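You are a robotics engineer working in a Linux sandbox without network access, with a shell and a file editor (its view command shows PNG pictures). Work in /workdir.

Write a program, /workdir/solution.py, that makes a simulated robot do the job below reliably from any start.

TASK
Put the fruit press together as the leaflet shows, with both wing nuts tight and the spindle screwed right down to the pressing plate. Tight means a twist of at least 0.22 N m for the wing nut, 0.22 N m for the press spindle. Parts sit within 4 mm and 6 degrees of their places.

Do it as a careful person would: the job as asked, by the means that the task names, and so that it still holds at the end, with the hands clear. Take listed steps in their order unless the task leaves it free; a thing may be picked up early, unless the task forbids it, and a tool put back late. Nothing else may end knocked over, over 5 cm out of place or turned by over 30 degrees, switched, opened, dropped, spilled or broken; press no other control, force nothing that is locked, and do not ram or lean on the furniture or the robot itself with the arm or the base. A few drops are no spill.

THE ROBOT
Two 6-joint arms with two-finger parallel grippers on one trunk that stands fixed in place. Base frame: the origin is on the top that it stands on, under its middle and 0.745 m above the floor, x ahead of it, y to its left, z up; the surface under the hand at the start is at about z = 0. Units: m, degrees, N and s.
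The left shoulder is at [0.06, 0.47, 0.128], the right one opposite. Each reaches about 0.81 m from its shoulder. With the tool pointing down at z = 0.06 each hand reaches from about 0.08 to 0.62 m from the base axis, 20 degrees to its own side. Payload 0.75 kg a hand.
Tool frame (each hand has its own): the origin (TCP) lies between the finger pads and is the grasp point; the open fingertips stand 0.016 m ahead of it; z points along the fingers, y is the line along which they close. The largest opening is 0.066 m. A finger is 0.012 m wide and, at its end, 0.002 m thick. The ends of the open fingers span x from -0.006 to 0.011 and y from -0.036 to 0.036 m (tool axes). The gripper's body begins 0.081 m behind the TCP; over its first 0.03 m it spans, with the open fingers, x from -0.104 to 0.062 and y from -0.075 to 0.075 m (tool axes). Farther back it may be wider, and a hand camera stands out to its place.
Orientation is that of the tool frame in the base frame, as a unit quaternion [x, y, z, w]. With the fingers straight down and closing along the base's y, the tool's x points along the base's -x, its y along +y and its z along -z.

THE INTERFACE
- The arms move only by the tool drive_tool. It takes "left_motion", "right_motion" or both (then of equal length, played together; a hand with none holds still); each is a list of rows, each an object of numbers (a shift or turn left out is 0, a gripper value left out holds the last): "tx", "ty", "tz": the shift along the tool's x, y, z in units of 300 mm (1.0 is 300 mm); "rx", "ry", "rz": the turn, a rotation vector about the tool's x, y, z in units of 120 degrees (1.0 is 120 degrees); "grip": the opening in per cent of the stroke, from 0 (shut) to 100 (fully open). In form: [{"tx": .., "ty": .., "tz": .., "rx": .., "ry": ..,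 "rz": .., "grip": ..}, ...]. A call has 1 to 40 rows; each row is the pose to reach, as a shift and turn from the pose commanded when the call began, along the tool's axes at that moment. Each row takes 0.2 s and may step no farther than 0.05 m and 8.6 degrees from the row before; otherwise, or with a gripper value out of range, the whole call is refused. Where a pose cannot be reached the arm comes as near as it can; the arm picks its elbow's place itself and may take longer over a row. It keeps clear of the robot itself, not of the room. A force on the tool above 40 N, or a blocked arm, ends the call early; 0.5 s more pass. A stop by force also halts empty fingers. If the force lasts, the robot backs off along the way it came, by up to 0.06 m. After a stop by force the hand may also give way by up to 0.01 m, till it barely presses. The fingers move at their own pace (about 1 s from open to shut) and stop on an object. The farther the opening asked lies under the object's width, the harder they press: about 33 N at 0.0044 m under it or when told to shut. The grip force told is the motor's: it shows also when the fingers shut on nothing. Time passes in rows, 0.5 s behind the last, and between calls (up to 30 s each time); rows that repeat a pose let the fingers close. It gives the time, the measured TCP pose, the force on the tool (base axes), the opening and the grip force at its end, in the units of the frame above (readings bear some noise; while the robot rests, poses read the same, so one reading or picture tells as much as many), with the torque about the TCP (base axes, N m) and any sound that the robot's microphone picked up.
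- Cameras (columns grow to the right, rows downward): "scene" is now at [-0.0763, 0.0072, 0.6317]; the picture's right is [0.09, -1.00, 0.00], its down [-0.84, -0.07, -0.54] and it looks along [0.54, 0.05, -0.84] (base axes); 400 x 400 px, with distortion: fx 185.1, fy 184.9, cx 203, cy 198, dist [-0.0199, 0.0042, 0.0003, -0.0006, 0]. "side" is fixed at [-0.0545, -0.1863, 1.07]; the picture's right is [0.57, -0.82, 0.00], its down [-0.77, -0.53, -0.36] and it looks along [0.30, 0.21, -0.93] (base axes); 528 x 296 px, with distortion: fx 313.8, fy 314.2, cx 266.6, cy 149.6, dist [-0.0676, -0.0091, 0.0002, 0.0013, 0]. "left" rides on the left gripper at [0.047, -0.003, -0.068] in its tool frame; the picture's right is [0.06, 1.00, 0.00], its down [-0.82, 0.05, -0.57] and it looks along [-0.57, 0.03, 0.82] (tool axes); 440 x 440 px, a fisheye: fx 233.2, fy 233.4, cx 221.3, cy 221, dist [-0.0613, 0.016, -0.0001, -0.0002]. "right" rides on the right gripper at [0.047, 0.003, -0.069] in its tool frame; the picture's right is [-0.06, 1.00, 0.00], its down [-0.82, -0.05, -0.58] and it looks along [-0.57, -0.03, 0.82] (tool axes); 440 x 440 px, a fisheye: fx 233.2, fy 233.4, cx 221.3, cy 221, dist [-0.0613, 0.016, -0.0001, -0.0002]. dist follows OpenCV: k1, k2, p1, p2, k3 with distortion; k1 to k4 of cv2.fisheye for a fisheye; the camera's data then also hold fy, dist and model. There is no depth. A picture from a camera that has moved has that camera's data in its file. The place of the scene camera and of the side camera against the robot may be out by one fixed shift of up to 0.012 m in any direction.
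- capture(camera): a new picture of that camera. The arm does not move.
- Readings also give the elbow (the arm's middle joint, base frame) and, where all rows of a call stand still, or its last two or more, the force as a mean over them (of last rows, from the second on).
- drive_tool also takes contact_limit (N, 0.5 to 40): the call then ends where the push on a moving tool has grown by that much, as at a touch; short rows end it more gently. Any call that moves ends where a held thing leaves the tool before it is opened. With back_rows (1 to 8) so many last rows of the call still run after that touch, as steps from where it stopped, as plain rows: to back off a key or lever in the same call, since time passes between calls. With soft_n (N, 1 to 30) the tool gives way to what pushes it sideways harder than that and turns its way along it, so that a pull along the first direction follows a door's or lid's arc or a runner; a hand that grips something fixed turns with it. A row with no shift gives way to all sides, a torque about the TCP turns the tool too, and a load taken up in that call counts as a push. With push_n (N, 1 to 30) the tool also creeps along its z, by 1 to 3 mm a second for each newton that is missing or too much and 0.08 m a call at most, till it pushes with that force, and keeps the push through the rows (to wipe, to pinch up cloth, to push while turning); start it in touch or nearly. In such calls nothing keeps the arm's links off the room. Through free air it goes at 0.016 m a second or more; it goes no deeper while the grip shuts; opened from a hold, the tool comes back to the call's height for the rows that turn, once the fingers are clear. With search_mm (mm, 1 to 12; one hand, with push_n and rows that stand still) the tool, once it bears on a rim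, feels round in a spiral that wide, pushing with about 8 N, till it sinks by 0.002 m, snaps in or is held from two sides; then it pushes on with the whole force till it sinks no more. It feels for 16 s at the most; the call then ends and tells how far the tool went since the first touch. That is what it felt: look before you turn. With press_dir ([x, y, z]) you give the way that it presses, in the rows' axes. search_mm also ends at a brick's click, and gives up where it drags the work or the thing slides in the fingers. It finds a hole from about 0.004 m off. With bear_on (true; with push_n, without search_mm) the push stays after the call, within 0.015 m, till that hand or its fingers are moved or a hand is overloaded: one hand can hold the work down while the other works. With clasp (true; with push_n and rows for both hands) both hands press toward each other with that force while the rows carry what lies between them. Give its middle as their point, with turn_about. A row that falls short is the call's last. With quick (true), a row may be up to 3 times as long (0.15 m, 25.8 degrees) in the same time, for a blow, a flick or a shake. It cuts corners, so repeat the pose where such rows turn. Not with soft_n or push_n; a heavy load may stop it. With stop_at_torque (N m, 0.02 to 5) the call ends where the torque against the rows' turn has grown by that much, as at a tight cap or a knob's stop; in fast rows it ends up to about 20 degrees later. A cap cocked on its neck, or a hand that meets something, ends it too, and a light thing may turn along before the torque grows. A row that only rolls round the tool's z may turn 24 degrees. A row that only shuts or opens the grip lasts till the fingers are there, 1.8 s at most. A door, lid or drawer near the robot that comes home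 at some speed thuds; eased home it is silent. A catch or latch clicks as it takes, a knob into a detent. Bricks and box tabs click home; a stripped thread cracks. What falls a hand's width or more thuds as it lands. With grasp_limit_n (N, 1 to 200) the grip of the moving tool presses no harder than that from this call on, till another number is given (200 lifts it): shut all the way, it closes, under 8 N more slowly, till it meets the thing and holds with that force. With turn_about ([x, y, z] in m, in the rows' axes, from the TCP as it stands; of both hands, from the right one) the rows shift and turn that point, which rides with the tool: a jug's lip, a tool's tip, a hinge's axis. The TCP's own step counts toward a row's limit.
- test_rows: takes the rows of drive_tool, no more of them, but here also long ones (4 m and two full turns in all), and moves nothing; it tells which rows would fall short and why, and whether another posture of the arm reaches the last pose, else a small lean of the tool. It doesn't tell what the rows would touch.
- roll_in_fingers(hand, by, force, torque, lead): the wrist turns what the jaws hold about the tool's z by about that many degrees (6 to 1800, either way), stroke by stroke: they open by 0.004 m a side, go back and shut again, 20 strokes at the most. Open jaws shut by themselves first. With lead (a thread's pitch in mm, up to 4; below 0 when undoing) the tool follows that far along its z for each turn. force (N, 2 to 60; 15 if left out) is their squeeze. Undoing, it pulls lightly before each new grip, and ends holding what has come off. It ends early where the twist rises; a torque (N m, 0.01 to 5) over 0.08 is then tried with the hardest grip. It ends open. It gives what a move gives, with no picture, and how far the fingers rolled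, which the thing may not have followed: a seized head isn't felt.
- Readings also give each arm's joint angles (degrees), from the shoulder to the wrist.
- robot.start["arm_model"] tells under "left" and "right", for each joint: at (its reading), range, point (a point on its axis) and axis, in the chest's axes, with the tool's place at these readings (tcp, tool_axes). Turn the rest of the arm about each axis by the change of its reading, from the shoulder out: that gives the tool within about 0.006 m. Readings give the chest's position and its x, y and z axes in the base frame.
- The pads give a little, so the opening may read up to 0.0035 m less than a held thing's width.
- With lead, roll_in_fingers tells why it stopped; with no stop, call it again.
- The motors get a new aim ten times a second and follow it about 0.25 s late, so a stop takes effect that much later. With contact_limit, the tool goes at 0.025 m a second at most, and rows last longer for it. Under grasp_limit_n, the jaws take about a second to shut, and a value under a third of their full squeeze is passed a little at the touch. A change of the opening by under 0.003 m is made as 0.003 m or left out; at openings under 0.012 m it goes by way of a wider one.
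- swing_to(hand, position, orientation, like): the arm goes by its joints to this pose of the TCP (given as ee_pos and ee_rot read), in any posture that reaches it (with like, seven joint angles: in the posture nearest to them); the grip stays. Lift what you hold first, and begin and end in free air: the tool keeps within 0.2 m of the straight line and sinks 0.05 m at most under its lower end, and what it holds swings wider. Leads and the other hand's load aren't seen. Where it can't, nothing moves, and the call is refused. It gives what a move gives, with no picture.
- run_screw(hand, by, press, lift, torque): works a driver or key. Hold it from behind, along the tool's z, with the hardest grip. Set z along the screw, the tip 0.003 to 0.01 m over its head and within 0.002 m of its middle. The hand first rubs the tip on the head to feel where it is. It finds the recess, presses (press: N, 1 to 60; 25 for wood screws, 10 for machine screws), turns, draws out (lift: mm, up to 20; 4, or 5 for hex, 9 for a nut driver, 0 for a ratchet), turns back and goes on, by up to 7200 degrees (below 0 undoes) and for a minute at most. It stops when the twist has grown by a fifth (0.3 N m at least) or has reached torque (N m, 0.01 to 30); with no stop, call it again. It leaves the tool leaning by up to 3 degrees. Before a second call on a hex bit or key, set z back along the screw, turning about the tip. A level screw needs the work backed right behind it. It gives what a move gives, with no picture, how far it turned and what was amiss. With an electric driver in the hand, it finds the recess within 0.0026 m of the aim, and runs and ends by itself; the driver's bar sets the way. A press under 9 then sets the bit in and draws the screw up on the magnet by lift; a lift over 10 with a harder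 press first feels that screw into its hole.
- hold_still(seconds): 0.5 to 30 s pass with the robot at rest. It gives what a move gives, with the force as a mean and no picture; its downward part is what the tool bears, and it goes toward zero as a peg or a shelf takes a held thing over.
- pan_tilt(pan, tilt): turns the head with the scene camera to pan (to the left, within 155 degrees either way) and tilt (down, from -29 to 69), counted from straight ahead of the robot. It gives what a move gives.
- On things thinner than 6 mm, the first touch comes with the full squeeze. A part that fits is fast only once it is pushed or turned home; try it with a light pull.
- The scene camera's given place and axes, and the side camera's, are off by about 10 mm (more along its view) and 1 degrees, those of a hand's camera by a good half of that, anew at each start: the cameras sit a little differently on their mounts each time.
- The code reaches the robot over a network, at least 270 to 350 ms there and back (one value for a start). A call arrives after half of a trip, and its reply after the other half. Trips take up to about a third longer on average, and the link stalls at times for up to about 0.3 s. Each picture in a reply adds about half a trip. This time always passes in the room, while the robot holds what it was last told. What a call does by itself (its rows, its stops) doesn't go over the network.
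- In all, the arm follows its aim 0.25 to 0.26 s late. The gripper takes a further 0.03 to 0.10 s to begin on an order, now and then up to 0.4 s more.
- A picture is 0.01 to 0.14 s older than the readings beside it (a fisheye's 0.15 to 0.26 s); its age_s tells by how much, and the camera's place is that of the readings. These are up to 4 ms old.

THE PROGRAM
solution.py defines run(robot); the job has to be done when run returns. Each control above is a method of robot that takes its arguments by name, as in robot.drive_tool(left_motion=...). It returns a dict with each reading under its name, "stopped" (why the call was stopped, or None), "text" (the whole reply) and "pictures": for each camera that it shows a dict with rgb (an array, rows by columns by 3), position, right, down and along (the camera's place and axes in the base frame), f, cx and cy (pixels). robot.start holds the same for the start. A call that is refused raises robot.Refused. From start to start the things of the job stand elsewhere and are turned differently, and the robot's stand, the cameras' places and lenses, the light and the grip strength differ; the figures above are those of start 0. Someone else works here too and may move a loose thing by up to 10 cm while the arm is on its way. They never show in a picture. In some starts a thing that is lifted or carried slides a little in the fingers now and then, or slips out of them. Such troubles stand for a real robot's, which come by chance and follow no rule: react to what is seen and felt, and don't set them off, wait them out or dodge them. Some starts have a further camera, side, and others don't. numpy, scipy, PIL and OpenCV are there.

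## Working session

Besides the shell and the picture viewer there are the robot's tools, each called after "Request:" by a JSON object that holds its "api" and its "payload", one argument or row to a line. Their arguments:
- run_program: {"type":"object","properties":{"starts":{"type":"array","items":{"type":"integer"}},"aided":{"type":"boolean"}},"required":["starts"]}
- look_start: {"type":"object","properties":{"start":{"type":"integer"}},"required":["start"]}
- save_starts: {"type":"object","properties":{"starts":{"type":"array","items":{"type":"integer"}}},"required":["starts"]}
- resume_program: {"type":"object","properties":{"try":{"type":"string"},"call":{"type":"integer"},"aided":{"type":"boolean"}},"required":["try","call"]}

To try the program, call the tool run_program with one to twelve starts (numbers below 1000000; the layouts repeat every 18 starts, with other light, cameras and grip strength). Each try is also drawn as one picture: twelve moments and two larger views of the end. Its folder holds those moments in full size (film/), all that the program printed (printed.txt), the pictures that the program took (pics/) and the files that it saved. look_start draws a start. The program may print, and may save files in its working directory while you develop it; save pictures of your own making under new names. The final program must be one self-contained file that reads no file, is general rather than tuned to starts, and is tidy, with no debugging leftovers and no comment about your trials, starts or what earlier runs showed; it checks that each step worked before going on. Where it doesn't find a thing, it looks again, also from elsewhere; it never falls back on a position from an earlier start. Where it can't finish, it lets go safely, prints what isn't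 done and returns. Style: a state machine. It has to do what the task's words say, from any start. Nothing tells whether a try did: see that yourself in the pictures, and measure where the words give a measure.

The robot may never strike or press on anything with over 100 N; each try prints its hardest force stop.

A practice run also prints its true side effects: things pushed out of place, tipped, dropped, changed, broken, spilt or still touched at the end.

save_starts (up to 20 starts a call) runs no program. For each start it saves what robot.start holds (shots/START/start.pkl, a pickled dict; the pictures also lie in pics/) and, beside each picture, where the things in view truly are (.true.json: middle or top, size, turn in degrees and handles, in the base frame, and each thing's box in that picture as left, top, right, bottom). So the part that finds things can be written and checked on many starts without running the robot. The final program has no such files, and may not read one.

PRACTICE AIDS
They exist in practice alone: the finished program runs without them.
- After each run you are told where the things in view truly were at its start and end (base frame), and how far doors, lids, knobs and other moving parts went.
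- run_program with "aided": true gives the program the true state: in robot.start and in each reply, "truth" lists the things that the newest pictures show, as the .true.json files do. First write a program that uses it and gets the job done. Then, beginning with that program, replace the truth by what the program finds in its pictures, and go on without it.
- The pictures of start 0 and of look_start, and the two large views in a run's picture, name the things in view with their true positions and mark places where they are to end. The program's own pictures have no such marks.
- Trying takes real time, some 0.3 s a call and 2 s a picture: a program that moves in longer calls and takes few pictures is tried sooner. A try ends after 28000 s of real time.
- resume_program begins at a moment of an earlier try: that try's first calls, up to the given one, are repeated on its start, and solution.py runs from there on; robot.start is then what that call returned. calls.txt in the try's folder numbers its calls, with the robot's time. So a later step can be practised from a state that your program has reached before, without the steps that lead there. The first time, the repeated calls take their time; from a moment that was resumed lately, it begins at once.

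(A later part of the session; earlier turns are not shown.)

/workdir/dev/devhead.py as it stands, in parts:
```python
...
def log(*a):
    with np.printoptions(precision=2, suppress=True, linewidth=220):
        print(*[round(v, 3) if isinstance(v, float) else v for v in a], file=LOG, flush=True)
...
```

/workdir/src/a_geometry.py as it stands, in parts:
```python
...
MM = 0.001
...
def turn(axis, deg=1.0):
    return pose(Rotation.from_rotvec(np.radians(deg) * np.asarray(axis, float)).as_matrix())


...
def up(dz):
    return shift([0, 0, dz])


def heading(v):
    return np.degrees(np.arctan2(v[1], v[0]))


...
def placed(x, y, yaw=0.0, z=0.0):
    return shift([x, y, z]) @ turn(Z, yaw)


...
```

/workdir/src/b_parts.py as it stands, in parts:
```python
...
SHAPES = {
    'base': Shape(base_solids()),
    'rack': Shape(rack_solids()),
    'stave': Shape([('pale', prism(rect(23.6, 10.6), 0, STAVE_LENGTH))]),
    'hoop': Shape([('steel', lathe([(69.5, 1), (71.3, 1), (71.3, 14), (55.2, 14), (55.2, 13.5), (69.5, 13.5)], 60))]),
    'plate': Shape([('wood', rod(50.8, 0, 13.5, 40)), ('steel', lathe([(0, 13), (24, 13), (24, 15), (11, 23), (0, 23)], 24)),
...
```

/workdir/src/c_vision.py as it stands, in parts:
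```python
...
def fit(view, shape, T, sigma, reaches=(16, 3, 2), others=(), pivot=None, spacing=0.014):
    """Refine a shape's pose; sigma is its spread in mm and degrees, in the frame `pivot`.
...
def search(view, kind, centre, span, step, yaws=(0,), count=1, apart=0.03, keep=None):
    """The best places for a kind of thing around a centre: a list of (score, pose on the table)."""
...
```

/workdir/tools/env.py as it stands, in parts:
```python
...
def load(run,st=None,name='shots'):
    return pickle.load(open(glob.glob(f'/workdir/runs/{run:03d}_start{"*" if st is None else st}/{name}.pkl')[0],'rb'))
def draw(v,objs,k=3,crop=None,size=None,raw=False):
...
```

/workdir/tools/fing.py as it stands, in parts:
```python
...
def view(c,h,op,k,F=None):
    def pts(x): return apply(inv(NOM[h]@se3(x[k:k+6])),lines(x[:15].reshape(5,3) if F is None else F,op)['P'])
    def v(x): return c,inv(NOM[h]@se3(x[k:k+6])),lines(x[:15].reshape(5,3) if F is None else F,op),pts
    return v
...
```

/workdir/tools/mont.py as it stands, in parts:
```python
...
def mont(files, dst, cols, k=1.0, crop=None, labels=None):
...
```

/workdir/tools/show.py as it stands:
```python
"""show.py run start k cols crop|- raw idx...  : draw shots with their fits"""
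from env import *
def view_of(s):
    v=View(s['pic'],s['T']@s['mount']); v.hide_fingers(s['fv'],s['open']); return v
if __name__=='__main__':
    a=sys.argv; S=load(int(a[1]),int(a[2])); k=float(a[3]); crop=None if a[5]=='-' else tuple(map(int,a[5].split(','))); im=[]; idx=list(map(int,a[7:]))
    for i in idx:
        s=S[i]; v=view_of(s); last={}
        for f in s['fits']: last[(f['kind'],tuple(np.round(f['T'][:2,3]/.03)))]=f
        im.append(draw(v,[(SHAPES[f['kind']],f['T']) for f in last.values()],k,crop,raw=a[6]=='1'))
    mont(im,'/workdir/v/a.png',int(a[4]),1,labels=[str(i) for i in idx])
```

```bash
cd /workdir; head -c 4500 runs/014_start5/log.txt; echo ......; grep -n -A1 -E "SURVEY|gauge|calibration|SETBACK" runs/014_start0/log.txt | grep -v '^--' | head -75 | cut -c1-200
```

```text
SURVEY base [324. -36.] -3.0
SURVEY rack [208. 212.] 120.0
SURVEY rack [ 252. -348.] 123.0
SURVEY hoop [472. 192.] 0.0
SURVEY beam [ 384. -316.] 87.0
SURVEY plate [444. 352.] 0.0
SURVEY pot [ 484. -564.] 0.0
SURVEY pot [ 716. -516.] 0.0
SURVEY pot [724. 432.] 0.0
SURVEY pot [508. 500.] 0.0
SURVEY leaflet [600. -76.] 3.0
SURVEY block [ 452. -384.] 10.0
SURVEY nut [ 444. -204.] 0.0
SURVEY nut [ 452. -328.] 0.0
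gauge left [  84.03   25.45   63.2   -29.84   88.19 -155.85] 0.646
gauge left [  66.48   -1.06  101.46   -4.23   49.83 -141.65] 0.615
gauge left [ 49.58  14.    76.73  20.63  66.94 -14.79] 0.635
gauge left [ 81.85  44.58  26.86 -30.4  102.04  13.64] 0.643
gauge left [ 74.53   6.95  88.92 -23.03  63.69 141.1 ] 0.636
gauge left [ 50.79  31.35  45.54  14.12  97.45 143.32] 0.66
gauge right [  82.99   10.41   85.7   -30.14   81.21 -153.01] 0.617
gauge right [  38.92   40.45   33.44   30.82  114.39 -130.15] 0.323
gauge right [40.33  4.25 90.99 24.59 66.34  4.02] 0.266
gauge right [ 77.82  43.67  27.05 -31.82 115.49  95.41] 0.603
gauge right [ 34.92  39.91  38.46  29.34 112.46 133.74] 0.259
gauge right [ 79.43  10.95  82.08 -29.75  82.11 142.33] 0.582
  search 12 base 0.791 [290.01 -38.48]
  fit 12 base 0.23 n682 [ 5.52 -4.29 -2.03] [-0.04 -0.08 -1.91]
  search 12 base 0.883 [290.01 -41.48]
  fit 12 base 0.42 n694 [ 5.31 -1.44 -4.84] [0.05 0.2  0.75]
  search 12 base 0.786 [290.01 -38.48]
  fit 12 base 0.34 n627 [ 5.3  -4.49 -4.67] [0.03 0.06 0.97]
  search 13 base 0.775 [314.01 -26.48]
  fit 13 base 0.28 n576 [-6.21 -6.22 -0.16] [-0.18 -0.3  -0.63]
  search 13 base 0.876 [296.01 -29.48]
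  fit 13 base 0.30 n632 [11.89 -2.97 -0.72] [ 0.02 -0.18 -1.36]
  search 13 base 0.781 [296.01 -29.48]
  fit 13 base 0.23 n640 [11.77 -2.94 -0.36] [-0.06 -0.29 -0.9 ]
  search 14 base 0.657 [296. -40.]
  fit 14 base 0.36 n498 [5.77 4.34 2.99] [0.11 0.01 0.11]
  search 14 base 0.653 [296. -40.]
  fit 14 base 0.51 n505 [7.05 3.55 3.01] [0.2  0.52 1.23]
  search 14 base 0.614 [299. -43.]
  fit 14 base 0.43 n430 [3.18 7.15 2.94] [ 0.22  0.12 -1.17]
  search 15 base 0.818 [293.07 -29.93]
  fit 15 base 0.26 n556 [10.23 -1.74  2.08] [-0.01 -0.07  2.04]
  search 15 base 0.884 [305.07 -23.93]
  fit 15 base 0.33 n557 [-1.22 -7.05  2.03] [ 0.06  0.08 -1.01]
  search 15 base 0.818 [305.07 -29.93]
  fit 15 base 0.30 n561 [-1.64 -1.37  2.7 ] [-0.06 -0.1   0.18]
  search 16 base 0.693 [293. -43.]
  fit 16 base 0.35 n531 [ 6.13  4.18 -2.75] [0.08 0.15 0.55]
  search 16 base 0.694 [296. -43.]
  fit 16 base 0.52 n523 [ 4.    3.31 -2.36] [0.11 0.62 3.21]
  search 16 base 0.639 [293. -43.]
  fit 16 base 0.39 n451 [ 6.27  3.93 -2.62] [0.07 0.16 1.35]
  search 17 base 0.786 [296.03 -32.86]
  fit 17 base 0.26 n577 [7.92 1.21 2.63] [-0.02 -0.07  1.06]
  search 17 base 0.891 [293.03 -29.86]
  fit 17 base 0.35 n564 [11.12 -1.51  3.08] [-0.04 -0.18  2.58]
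  search 17 base 0.832 [296.03 -32.86]
  fit 17 base 0.27 n570 [8.27 1.8  2.8 ] [ 0.02 -0.08 -0.42]
  search 18 base 0.533 [320. -16.]
  fit 18 base 0.23 n418 [-17.67  -0.21   0.55] [ 0.01  0.06 -0.14]
  search 18 base 0.597 [320. -16.]
  fit 18 base 0.26 n418 [-16.54   0.96   0.57] [ 0.03  0.01 -0.39]
  search 18 base 0.564 [320. -19.]
  fit 18 base 0.20 n414 [-4.73 -2.56  0.3 ] [0.04 0.01 0.46]
  search 19 base 0.302 [320. -25.]
  fit 19 base 0.48 n257 [-16.03  -8.64   0.72] [-0.08  0.13  2.82]
  search 19 base 0.276 [320. -28.]
  fit 19 base 0.49 n306 [-15.84  -5.65   1.06] [0.01 0.22 0.42]
  search 19 base 0.233 [320. -28.]
  search 20 base 0.821 [282.16 -36.38]
  fit 20 base 0.26 n595 [ 8.81 -3.44 -1.97] [ 0.04 -0.    1.07]
  search 20 base 0.907 [285.16 -36.38]
  fit 20 base 0.39 n588 [ 5.74 -3.3  -4.27] [-0.    0.27 -0.18]
  search 20 base 0.787 [285.16 -36.38]
  fit 20 base 0.24 n558 [ 5.85 -3.23 -2.1 ] [-0.07  0.03 -0.17]
  search 21 base 0.359 [317. -17.]
  fit 21 base 0.17 n423 [ 5.24 -3.91 -0.  ] [-0.08  0.03 -0.23]
  search 21 base 0.408 [317. -20.]
  fit 21 base 0.26 n413 [ 5.86 -4.25  0.27] [ 0.14  0.12 -2.07]
  search 21 base 0.439 [317. -20.]
  fit 21 base 0.25 n432 [ 9.14 -2.14  0.23] [ 0.03  0.02 -2.81]
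  search 22 base 0.52 [314. -20.]
  fit 22 base 0.44 n345 [  8.76 -18.88  -1.01] [ 0.19  0.17 -1.05]
  search 22 base 0.581 [314. -20.]
  fit 22 base 0.46 n410 [  7.65 -16.56  -0.66] [ 0.02  0.09 -5.06]
  search 22 base 0.623 [314. -20.]
  fit 22 base 0.29 n425 [ 0.19 -7.23 -0.66] [ 0.36  0.12 -1.85]
  search 23 base 0.825 [293.76 -25.92]
  fit 23 base 0.24 n586 [ 7.01 -5.6  -0.64] [-0.09 -0.1 ......
1:SURVEY base [320.  60.] 3.0
2:SURVEY rack [ 236. -248.] 90.0
3:SURVEY rack [228. 360.] 63.0
4:SURVEY hoop [464. 272.] 0.0
5:SURVEY beam [ 360. -200.] 87.0
6:SURVEY plate [416. 428.] 0.0
7:SURVEY pot [ 476. -464.] 0.0
8:SURVEY pot [744. 512.] 0.0
9:SURVEY pot [ 712. -432.] 0.0
10:SURVEY pot [508. 608.] 0.0
11:SURVEY leaflet [604. -24.] -3.0
12:SURVEY block [ 440. -304.] 60.0
13:SURVEY spindle [ 540. -272.] 80.0
14:SURVEY nut [ 460. -152.] 0.0
15:SURVEY nut [532.   0.] 0.0
16:gauge left [  83.15    5.78   91.9   -30.28   79.93 -152.07] 0.546
17:gauge left [  37.11   33.57   45.71   29.48  110.63 -134.73] 0.522
18:gauge left [37.84  0.81 95.27 25.48 66.63  1.19] 0.547
19:gauge left [ 78.17  44.89  26.28 -31.7  115.29  35.97] 0.643
20:gauge left [ 32.99  34.13  48.7   28.2  109.48 129.66] 0.465
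21:gauge left [ 79.36   6.22  88.45 -29.87  80.65 143.09] 0.326
22:gauge right [  84.77   31.46   53.27  -29.88   91.96 -157.16] 0.646
23:gauge right [  68.53    2.75   96.82   -5.49   50.83 -139.13] 0.568
24:gauge right [ 51.97  17.38  71.8   19.46  67.59 -11.78] 0.614
25:gauge right [45.29 43.17 29.51 29.11 97.58 -8.27] 0.654
26:gauge right [ 80.99  37.54  38.72 -29.87  97.45 105.37] 0.657
27:gauge right [ 75.94  11.24  83.11 -23.23  65.64 141.87] 0.663
28:calibration [  2.02 -11.96  -3.35  -0.72  -0.49   0.49   2.15  -1.23   0.99  -0.01   0.52   0.27  -0.22  -0.01  -0.01   0.59   0.22  -0.21  -1.6   -0.9    1.32  -0.05   0.38  -0.24  -0.19   0.03   
29:SETBACK stave 1 calibrate the views of the base disagree
30:gauge left [  83.15    5.78   91.9   -30.28   79.93 -152.07] 0.644
31:gauge left [  37.11   33.57   45.71   29.48  110.63 -134.73] 0.48
32:gauge left [  61.23  -15.74  115.83   -0.8    49.92 -118.42] 0.625
33:gauge left [37.84  0.81 95.27 25.48 66.63  1.19] 0.464
34:gauge left [ 78.17  44.89  26.28 -31.7  115.29  35.97] 0.629
35:gauge left [ 32.99  34.13  48.7   28.2  109.48 129.66] 0.625
36:gauge left [ 79.36   6.22  88.45 -29.87  80.65 143.09] 0.65
37:gauge right [  84.77   31.46   53.27  -29.88   91.96 -157.16] 0.653
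38:gauge right [  68.53    2.75   96.82   -5.49   50.83 -139.13] 0.66
39:gauge right [ 51.97  17.38  71.8   19.46  67.59 -11.78] 0.565
40:gauge right [45.29 43.17 29.51 29.11 97.58 -8.27] 0.663
41:gauge right [ 80.99  37.54  38.72 -29.87  97.45 105.37] 0.657
42:gauge right [ 75.94  11.24  83.11 -23.23  65.64 141.87] 0.666
43:gauge right [ 56.78  24.3   57.39   8.17  85.71 147.07] 0.627
44:calibration [  1.52 -11.23  -2.88  -0.71  -0.31   0.23   2.18  -0.96   1.41   0.02   0.8    0.47  -0.26   0.05   0.01   0.7    0.21  -0.18  -1.65  -0.95   1.09   0.05   0.83   0.2   -0.11   0.03   
45:SETBACK stave 1 calibrate the views of the base disagree
46:gauge left [  83.15    5.78   91.9   -30.28   79.93 -152.07] 0.634
47:gauge left [  37.11   33.57   45.71   29.48  110.63 -134.73] 0.637
48:gauge left [  61.23  -15.74  115.83   -0.8    49.92 -118.42] 0.624
49:gauge left [ 70.47  22.62  58.56 -14.15  93.59 -21.06] 0.631
50:gauge left [37.84  0.81 95.27 25.48 66.63  1.19] 0.547
51:gauge left [ 78.17  44.89  26.28 -31.7  115.29  35.97] 0.629
52:gauge left [ 32.99  34.13  48.7   28.2  109.48 129.66] 0.623
53:gauge left [ 79.36   6.22  88.45 -29.87  80.65 143.09] 0.655
54:gauge right [  84.77   31.46   53.27  -29.88   91.96 -157.16] 0.659
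55:gauge right [  56.06   36.99   34.3    13.73  101.66 -150.32] 0.682
56:gauge right [  68.53    2.75   96.82   -5.49   50.83 -139.13] 0.49
57:gauge right [ 51.97  17.38  71.8   19.46  67.59 -11.78] 0.478
58:gauge right [45.29 43.17 29.51 29.11 97.58 -8.27] 0.669
59:gauge right [ 80.99  37.54  38.72 -29.87  97.45 105.37] 0.649
60:gauge right [ 75.94  11.24  83.11 -23.23  65.64 141.87] 0.661
61:gauge right [ 56.78  24.3   57.39   8.17  85.71 147.07] 0.594
62:calibration [  1.16 -11.04  -2.76  -0.7   -0.36   0.26   2.18  -0.93   1.57   0.13   0.8    0.39  -0.26   0.04  -0.03   0.75   0.23  -0.19  -1.64  -0.95   1.02   0.07   0.77   0.18  -0.12   0.07   
63-CHECKPOINT stave_1 call 99 clock 228.0
157:SETBACK stave 1 place the stave does not go in
158-PUT stave cost 0.0 goal [382.18  48.32  26.5 ] [ 45.32  21.    87.31  25.4   50.76 -55.42]
213:SETBACK stave 1 place the stave does not go in
214-PUT stave cost 0.0 goal [382.28  48.33  26.5 ] [ 43.08  19.58  92.96  37.55  45.12 -67.27]
310:SETBACK stave 3 place the stave does not go in
311-PUT stave cost 9.921 goal [352.32 100.98  26.5 ] [ 54.87  12.15  99.92 -12.06  45.99  30.99]
356:SETBACK stave 3 place something is in the way
357-PUT stave cost 18.209 spot [227.14 366.55  12.59] [  -2.74  -12.98  141.18   36.05   78.59 -136.12]
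540:SETBACK stave 7 place the stave sits askew
541-PICK stave [262.62  44.62  70.33] cost 2.875 detours False right hold 1.9 lean 30 [ 64.21  26.29  84.23  19.64  48.33 -36.02]
548:SETBACK stave 7 place the right arm was stopped
549-PUT stave cost 25.53 spot [ 233.59 -362.43   12.42] [   4.27  -22.66  151.13   39.02   59.53 -107.82]
```

```bash
cd /workdir; python tools/show.py 14 5 1.2 3 - 0 6 7 8 9 10 11; cat > tools/g1.py <<'EOF'
from show import *
import sys
for st in (5,0,3,4,9,15):
    S=load(14,st)
    for i,s in enumerate(S[:12]):
        f=s['fits'][0]; v=view_of(s); T0=f['T']; 
        yaw=0; t=time.time()
        sc0,T=search(v,'base',T0[:2,3],(0.05,0.05),0.002,np.arange(-12,13,3))[0]
        out=[]
        for dy in (0,):
          for sig,re in (([10,10,10,2.5,2.5,4],(8,5,3,2,2)),([6,6,6,1.5,1.5,4],(16,5,3,2,2))):
            U,sc,n=fit(v,SHAPES['base'],T@turn(Z,dy),sig,re,pivot=T@up(.04)); out.append(np.r_[sc,U[:3,3]/MM,heading(U[:3,0])])
        print(st,i,'%.2f'%f['score'],'search %.2f'%sc0,T[:2,3]/MM,heading(T[:3,0]).round(),*out,'%.1fs'%(time.time()-t))
    if st==0: break
EOF
python tools/g1.py
```

```text
5 0 0.65 search 0.95 [314.23 -40.1 ] 6.0 [  0.65 322.15 -42.11  -0.65   2.3 ] [  0.65 322.19 -42.11  -0.69   2.29] 0.2s
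5 1 0.62 search 0.96 [317.29 -36.83] 3.0 [  0.62 321.32 -44.84  -3.51   1.56] [  0.64 321.19 -44.17  -3.     1.59] 0.2s
5 2 0.64 search 0.91 [317.8  -39.29] 3.0 [  0.6  314.18 -47.15  -0.84   1.23] [  0.64 313.81 -46.57  -0.26   0.87] 0.2s
5 3 0.64 search 0.90 [313.04 -42.76] 0.0 [  0.64 317.05 -42.82  -2.02   1.98] [  0.64 317.05 -42.8   -2.     1.99] 0.2s
5 4 0.64 search 0.95 [315.76 -42.56] 6.0 [  0.63 321.9  -44.59  -2.31   1.95] [  0.63 321.8  -44.55  -2.2    1.91] 0.2s
5 5 0.66 search 0.96 [317.77 -37.63] 3.0 [  0.66 317.76 -45.63   0.25   1.28] [  0.66 317.77 -45.66   0.21   1.3 ] 0.2s
5 6 0.62 search 0.72 [285.51 -46.03] -9.0 [  0.62 291.52 -48.05 -16.84  -2.13] [  0.62 291.63 -48.07 -16.85  -2.17] 0.2s
5 7 0.32 search 0.87 [299.17 -25.58] 3.0 [  0.59 308.09 -33.17  15.62  -0.39] [  0.59 308.16 -33.29  15.65  -0.34] 0.2s
5 8 0.27 search 0.83 [305.94  -0.77] -6.0 [  0.25 308.47 -12.62   7.57  -9.73] [  0.26 308.9  -11.04   5.51  -6.53] 0.1s
5 9 0.60 search 0.71 [291.52 -36.02] 9.0 [  0.61 297.56 -42.03 -13.45   0.43] [  0.51 297.67 -42.08 -13.58   4.85] 0.2s
5 10 0.26 search 0.84 [284.23 -17.84] -6.0 [  0.26 293.8  -21.66   7.11  -4.65] [  0.26 293.4  -20.95   5.86  -4.08] 0.1s
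5 11 0.58 search 0.73 [283.89 -43.43] -9.0 [  0.61 289.71 -45.38 -14.13  -2.12] [  0.47 290.84 -45.83 -15.45  -7.48] 0.2s
0 0 0.55 search 0.91 [339.72  56.61] -3.0 [  0.64 331.67  50.66   6.54  -1.72] [  0.64 331.58  50.62   6.6   -1.74] 0.2s
0 1 0.52 search 0.88 [332.46  64.09] 6.0 [  0.63 324.97  60.46  -8.04  -1.85] [  0.64 324.97  60.43  -8.04  -1.85] 0.2s
0 2 0.55 search 0.87 [320.47  68.07] -6.0 [  0.49 318.09  59.72 -10.51  -4.73] [  0.62 318.89  60.57  -9.71  -2.9 ] 0.1s
0 3 0.64 search 0.91 [320.84  54.31] -6.0 [  0.64 324.95  58.3    4.1   -0.63] [  0.64 324.92  58.28   4.12  -0.64] 0.2s
0 4 0.47 search 0.91 [326.95  63.58] -9.0 [  0.6  319.42  58.06  -8.6   -2.08] [  0.61 319.67  58.13  -8.28  -2.01] 0.2s
0 5 0.33 search 0.91 [334.83  60.55] -3.0 [  0.64 329.79  53.64   3.58  -1.69] [  0.64 329.74  53.6    3.6   -1.71] 0.2s
0 6 0.65 search 0.93 [311.37  44.05] 3.0 [  0.65 317.49  40.05  -5.98   0.11] [  0.65 317.5   40.08  -5.98   0.15] 0.2s
0 7 0.57 search 0.95 [316.04  34.48] -6.0 [  0.62 319.76  43.7   -5.    -0.24] [  0.66 319.4   42.94  -4.14  -0.09] 0.2s
0 8 0.61 search 0.91 [315.14  42.11] -3.0 [  0.6  315.33  46.17   0.6   -0.47] [  0.68 314.85  45.87   0.89   0.8 ] 0.2s
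0 9 0.65 search 0.93 [317.41  41.01] -6.0 [  0.54 315.38  45.07   4.36  -4.02] [  0.66 315.41  45.04   4.39   1.37] 0.2s
0 10 0.66 search 0.93 [308.71  37.84] -3.0 [  0.65 314.71  39.85  -5.38   0.21] [  0.65 314.71  39.88  -5.35   0.24] 0.2s
0 11 0.66 search 0.92 [310.64  38.59] -3.0 [  0.66 316.69  40.67  -5.88   0.01] [  0.66 316.68  40.64  -5.84   0.01] 0.2s
```

View /workdir/v/a.png

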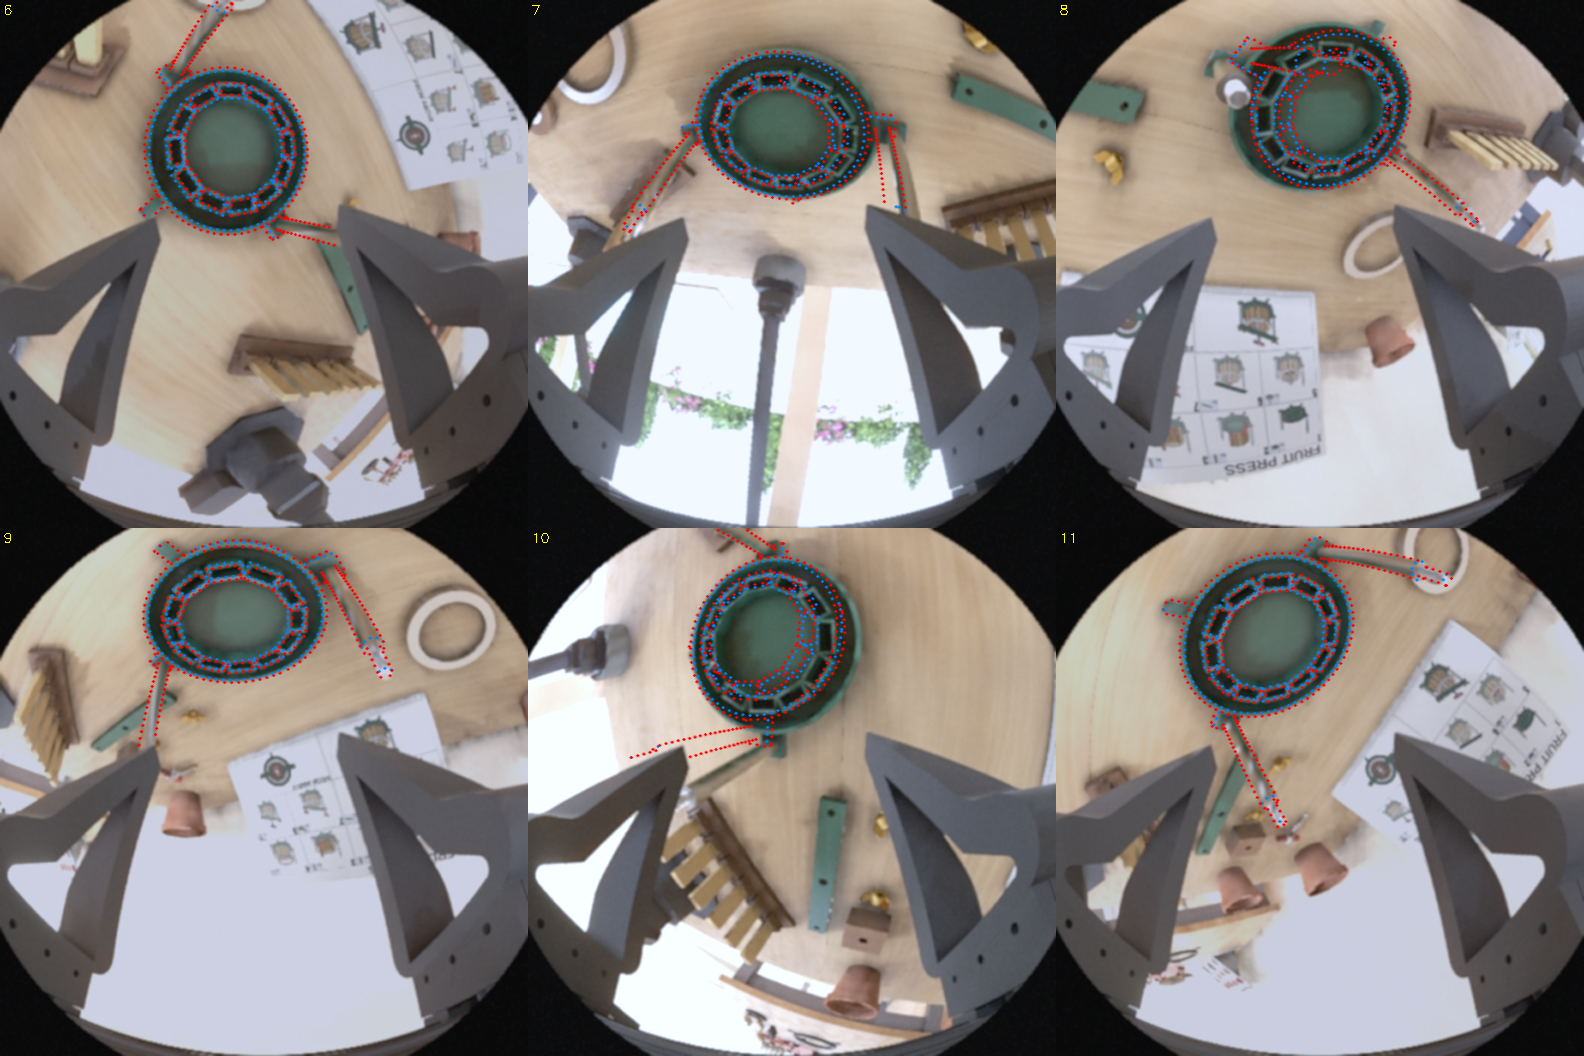

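```bash
cd /workdir; cat > tools/g1.py <<'EOF'
from show import *
import sys
def gauge(view, T0, mode):
    res=[]
    for rise in (0,-0.014,0.014):
        v=copy.copy(view); v.T=up(rise)@view.T
        T=search(v,'base',T0[:2,3],(0.05,0.05),0.002,[heading(T0[:3,0])])[0][1]
        for dy in (0,-7,7):
            U,sc,n=fit(view,SHAPES['base'],up(-rise)@T@turn(Z,dy),*mode,pivot=up(-rise)@T@up(.04)); res.append((sc,U))
    return res
for run,st in [(14,k) for k in (5,0,3,4,9,15)]:
    S=load(run,st); L=open(f'/workdir/runs/{run:03d}_start{st}/log.txt').readline().replace('[',' ').replace(']',' ').split(); T0=placed(float(L[2])*MM,float(L[3])*MM,float(L[4]))
    for i,s in enumerate(S[:12]):
        f=s['fits'][0]; v=view_of(s); t=time.time()
        r=gauge(v,T0,([8,8,8,2,2,4],(16,6,4,3,2))); sc,U=max(r,key=lambda p:p[0])
        print(st,i,'%.2f'%f['score'],np.array([a for a,_ in r]),U[:3,3]/MM,'%.1f'%heading(U[:3,0]),'%.1fs'%(time.time()-t))
EOF
python tools/g1.py
```

```text
5 0 0.65 [0.65 0.5  0.65 0.65 0.47 0.65 0.65 0.5  0.65] [322.1  -42.1   -0.59] 2.3 0.9s
5 1 0.62 [0.63 0.49 0.64 0.64 0.49 0.62 0.64 0.49 0.64] [321.19 -44.18  -3.02] 1.6 0.8s
5 2 0.64 [0.64 0.45 0.64 0.61 0.45 0.64 0.64 0.46 0.63] [313.8  -46.54  -0.25] 0.9 0.8s
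5 3 0.64 [0.64 0.48 0.64 0.64 0.64 0.64 0.63 0.48 0.63] [317.02 -42.82  -1.98] 2.0 0.9s
5 4 0.64 [0.63 0.47 0.63 0.63 0.48 0.64 0.63 0.56 0.64] [321.76 -44.56  -2.17] 1.9 0.9s
5 5 0.66 [0.66 0.5  0.66 0.66 0.51 0.66 0.66 0.62 0.66] [317.78 -45.65   0.25] 1.3 0.9s
5 6 0.62 [0.62 0.62 0.62 0.62 0.49 0.62 0.62 0.62 0.62] [291.61 -48.06 -16.94] -2.1 0.9s
5 7 0.32 [0.25 0.25 0.24 0.6  0.59 0.59 0.27 0.26 0.26] [308.28 -33.29  15.8 ] -0.4 0.8s
5 8 0.27 [0.59 0.43 0.59 0.6  0.55 0.63 0.27 0.28 0.28] [309.37 -29.44  18.03] -2.6 0.8s
5 9 0.60 [0.61 0.49 0.62 0.18 0.2  0.17 0.61 0.61 0.61] [297.23 -41.85 -12.99] 0.3 0.9s
5 10 0.26 [0.25 0.25 0.26 0.61 0.62 0.61 0.36 0.36 0.34] [310.02 -31.45  19.56] -1.0 0.8s
5 11 0.58 [0.62 0.61 0.61 0.61 0.45 0.61 0.62 0.61 0.61] [289.63 -45.34 -13.99] -2.1 0.9s
0 0 0.55 [0.64 0.64 0.5  0.64 0.64 0.51 0.28 0.28 0.28] [331.59  50.67   6.63] -1.7 0.9s
0 1 0.52 [0.64 0.64 0.53 0.64 0.64 0.61 0.63 0.63 0.53] [325.01  60.46  -7.98] -1.9 0.9s
0 2 0.55 [0.63 0.62 0.44 0.2  0.2  0.18 0.63 0.63 0.44] [318.83  60.92  -9.41] -2.9 0.8s
0 3 0.64 [0.64 0.64 0.64 0.64 0.64 0.46 0.28 0.64 0.27] [324.96  58.32   4.07] -0.6 0.9s
0 4 0.47 [0.6  0.6  0.5  0.61 0.6  0.5  0.6  0.6  0.47] [319.72  58.21  -8.25] -2.0 0.9s
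0 5 0.33 [0.64 0.64 0.47 0.64 0.64 0.5  0.65 0.65 0.27] [329.9   53.66   3.43] -1.7 0.9s
0 6 0.65 [0.64 0.64 0.52 0.65 0.65 0.65 0.65 0.66 0.52] [317.55  40.05  -6.08] 0.1 0.8s
0 7 0.57 [0.66 0.65 0.52 0.65 0.65 0.52 0.66 0.66 0.51] [319.43  42.99  -4.26] -0.1 0.8s
0 8 0.61 [0.68 0.68 0.53 0.68 0.68 0.52 0.68 0.68 0.49] [314.84  45.86   0.91] 0.8 0.8s
0 9 0.65 [0.66 0.66 0.66 0.66 0.66 0.52 0.66 0.66 0.66] [315.38  45.05   4.39] 1.4 0.8s
0 10 0.66 [0.65 0.65 0.65 0.65 0.65 0.65 0.65 0.65 0.65] [314.71  39.89  -5.36] 0.3 0.8s
0 11 0.66 [0.66 0.66 0.66 0.66 0.66 0.66 0.66 0.66 0.48] [316.73  40.67  -5.95] 0.0 0.8s
3 0 0.65 [0.65 0.66 0.65 0.65 0.66 0.66 0.65 0.66 0.65] [317.38  53.87  -4.36] 1.1 0.9s
3 1 0.66 [0.65 0.65 0.65 0.65 0.65 0.65 0.65 0.65 0.65] [318.57  48.09   3.89] 0.7 0.8s
3 2 0.66 [0.67 0.66 0.67 0.66 0.67 0.52 0.67 0.67 0.53] [317.66  54.5   -3.25] 0.7 0.8s
3 3 0.49 [0.65 0.66 0.66 0.59 0.66 0.48 0.65 0.62 0.61] [316.02  47.39   3.18] 0.7 0.8s
3 4 0.35 [0.63 0.63 0.63 0.63 0.63 0.63 0.63 0.63 0.52] [317.27  45.38   6.18] 0.7 0.8s
3 5 0.66 [0.65 0.66 0.66 0.65 0.65 0.49 0.65 0.66 0.65] [315.26  52.48  -4.79] 1.0 0.9s
3 6 0.64 [0.64 0.64 0.48 0.65 0.64 0.49 0.52 0.64 0.52] [323.96  63.55   8.07] -0.0 0.8s
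3 7 0.34 [0.64 0.64 0.64 0.64 0.64 0.46 0.64 0.62 0.48] [324.14  58.5    7.04] -0.4 0.8s
3 8 0.66 [0.67 0.66 0.48 0.56 0.66 0.48 0.56 0.66 0.48] [324.68  51.47  -1.76] -1.2 0.8s
3 9 0.64 [0.64 0.64 0.49 0.64 0.64 0.46 0.64 0.64 0.48] [323.94  53.78  -4.29] -1.8 0.8s
3 10 0.65 [0.65 0.64 0.49 0.64 0.64 0.65 0.65 0.65 0.5 ] [321.03  62.57   7.53] 0.1 0.8s
3 11 0.65 [0.66 0.66 0.49 0.66 0.66 0.51 0.66 0.66 0.49] [326.43  60.21   3.89] -1.2 0.8s
4 0 0.61 [0.62 0.46 0.62 0.62 0.46 0.62 0.61 0.46 0.62] [323.28 -50.97   0.55] 4.0 1.0s
4 1 0.61 [0.61 0.59 0.56 0.61 0.45 0.56 0.6  0.46 0.61] [322.95 -49.63   0.  ] 4.3 0.9s
4 2 0.62 [0.62 0.46 0.62 0.62 0.47 0.62 0.62 0.48 0.62] [318.38 -50.02  -2.01] 4.0 1.0s
4 3 0.53 [0.59 0.44 0.55 0.61 0.51 0.53 0.6  0.44 0.55] [315.25 -51.22   1.48] 3.8 0.8s
4 4 0.62 [0.63 0.48 0.62 0.62 0.47 0.62 0.62 0.47 0.62] [320.55 -54.29   1.3 ] 3.9 0.9s
4 5 0.60 [0.62 0.59 0.62 0.62 0.49 0.61 0.62 0.46 0.62] [322.29 -53.03   1.08] 4.4 0.8s
4 6 0.58 [0.59 0.43 0.59 0.59 0.43 0.59 0.56 0.43 0.59] [316.23 -37.26   3.78] 6.7 0.8s
4 7 0.63 [0.63 0.47 0.63 0.63 0.47 0.63 0.63 0.47 0.63] [308.31 -43.65  -2.53] 6.1 0.9s
4 8 0.58 [0.62 0.57 0.59 0.63 0.42 0.55 0.63 0.46 0.57] [324.61 -45.59   3.9 ] 5.4 0.8s
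4 9 0.62 [0.62 0.44 0.63 0.47 0.43 0.62 0.62 0.43 0.62] [311.08 -47.02   0.91] 7.1 0.8s
4 10 0.63 [0.64 0.49 0.64 0.64 0.47 0.64 0.64 0.46 0.64] [314.68 -42.69   4.75] 6.3 0.8s
4 11 0.62 [0.62 0.45 0.62 0.62 0.45 0.62 0.63 0.45 0.62] [306.89 -47.17  -1.6 ] 6.1 0.9s
9 0 0.64 [0.64 0.64 0.64 0.64 0.51 0.64 0.64 0.63 0.64] [313.49 -37.55 -12.54] 1.4 0.8s
9 1 0.65 [0.66 0.66 0.66 0.67 0.63 0.55 0.66 0.67 0.66] [310.02 -44.67  -8.46] -0.5 0.8s
9 2 0.48 [0.61 0.65 0.47 0.6  0.65 0.47 0.56 0.65 0.6 ] [310.05 -50.34   3.49] 0.3 0.8s
9 3 0.32 [0.63 0.49 0.63 0.63 0.63 0.63 0.37 0.28 0.34] [310.6  -50.24   9.14] -0.6 0.8s
9 4 0.65 [0.65 0.66 0.65 0.65 0.5  0.65 0.65 0.66 0.66] [310.43 -39.65 -11.11] 1.1 0.9s
9 5 0.65 [0.66 0.66 0.66 0.66 0.66 0.64 0.66 0.66 0.65] [309.22 -44.05  -7.29] -0.5 0.8s
9 6 0.31 [0.61 0.61 0.61 0.61 0.5  0.61 0.62 0.5  0.62] [331.33 -47.16   6.51] 1.5 0.9s
9 7 0.61 [0.59 0.59 0.59 0.6  0.6  0.59 0.6  0.6  0.6 ] [325.56 -58.01  -9.68] 0.6 0.9s
9 8 0.61 [0.61 0.61 0.47 0.61 0.46 0.61 0.61 0.46 0.61] [330.23 -51.22   7.35] 0.7 0.9s
9 9 0.53 [0.61 0.49 0.51 0.23 0.23 0.22 0.59 0.51 0.55] [323.88 -59.97  -9.36] 1.6 0.9s
9 10 0.60 [0.59 0.59 0.59 0.22 0.22 0.23 0.59 0.59 0.59] [322.61 -57.46 -10.26] 0.8 1.0s
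9 11 0.60 [0.6  0.6  0.6  0.6  0.6  0.6  0.6  0.46 0.6 ] [330.79 -49.39   4.66] 1.4 1.0s
15 0 0.61 [0.61 0.61 0.61 0.61 0.61 0.61 0.61 0.61 0.6 ] [314.68 -12.41   4.84] -1.8 0.8s
15 1 0.63 [0.64 0.63 0.63 0.64 0.62 0.63 0.63 0.63 0.63] [318.76 -12.32   2.3 ] -1.6 0.8s
15 2 0.51 [0.62 0.62 0.62 0.62 0.61 0.62 0.62 0.62 0.62] [322.62 -10.83   0.06] -0.2 0.8s
15 3 0.61 [0.61 0.57 0.61 0.6  0.56 0.5  0.57 0.56 0.61] [324.54  -7.14   3.  ] -0.9 0.7s
15 4 0.63 [0.62 0.62 0.62 0.62 0.62 0.62 0.62 0.62 0.62] [316.14 -11.93   4.71] -1.8 0.7s
15 5 0.62 [0.63 0.63 0.64 0.63 0.62 0.63 0.64 0.64 0.63] [320.23 -12.21   1.44] -1.8 0.8s
15 6 0.64 [0.65 0.64 0.65 0.64 0.65 0.5  0.64 0.64 0.65] [314.84   9.48   0.34] -2.2 0.8s
15 7 0.65 [0.65 0.65 0.5  0.65 0.65 0.63 0.65 0.65 0.48] [318.41   8.62  -1.64] -2.7 0.8s
15 8 0.63 [0.63 0.63 0.63 0.63 0.63 0.48 0.63 0.62 0.5 ] [321.14   6.26  -1.19] -3.5 0.9s
15 9 0.60 [0.56 0.61 0.53 0.6  0.6  0.41 0.6  0.48 0.41] [319.19   6.87   1.84] -3.1 0.8s
15 10 0.61 [0.61 0.61 0.61 0.61 0.61 0.61 0.61 0.61 0.6 ] [313.63  11.48   1.18] -2.2 0.9s
15 11 0.64 [0.65 0.65 0.49 0.65 0.64 0.64 0.64 0.64 0.49] [320.29  10.7   -2.28] -2.4 0.9s
```

```bash
cd /workdir; cat > tools/st2.py <<'EOF'
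from show import *
ims=[];lab=[]
for st in (0,3,4,9,15):
    S=load(14,st); n=0
    for i,s in enumerate(S):
        F=s['fits']
        if len(F)==3 and F[0]['kind']=='stave' and S[i-1]['open']>.05:
            n+=1
            if n%3==1 and len(ims)<14:
                v=view_of(s); ims.append(draw(v,[(SHAPES['stave'],F[0]['T0'])],3,(175,40,265,220),raw=True)); lab.append('%d %d'%(st,i))
mont(ims,'v/a.png',7,1,labels=lab)
EOF
python tools/st2.py
```

```text
(no output)
```

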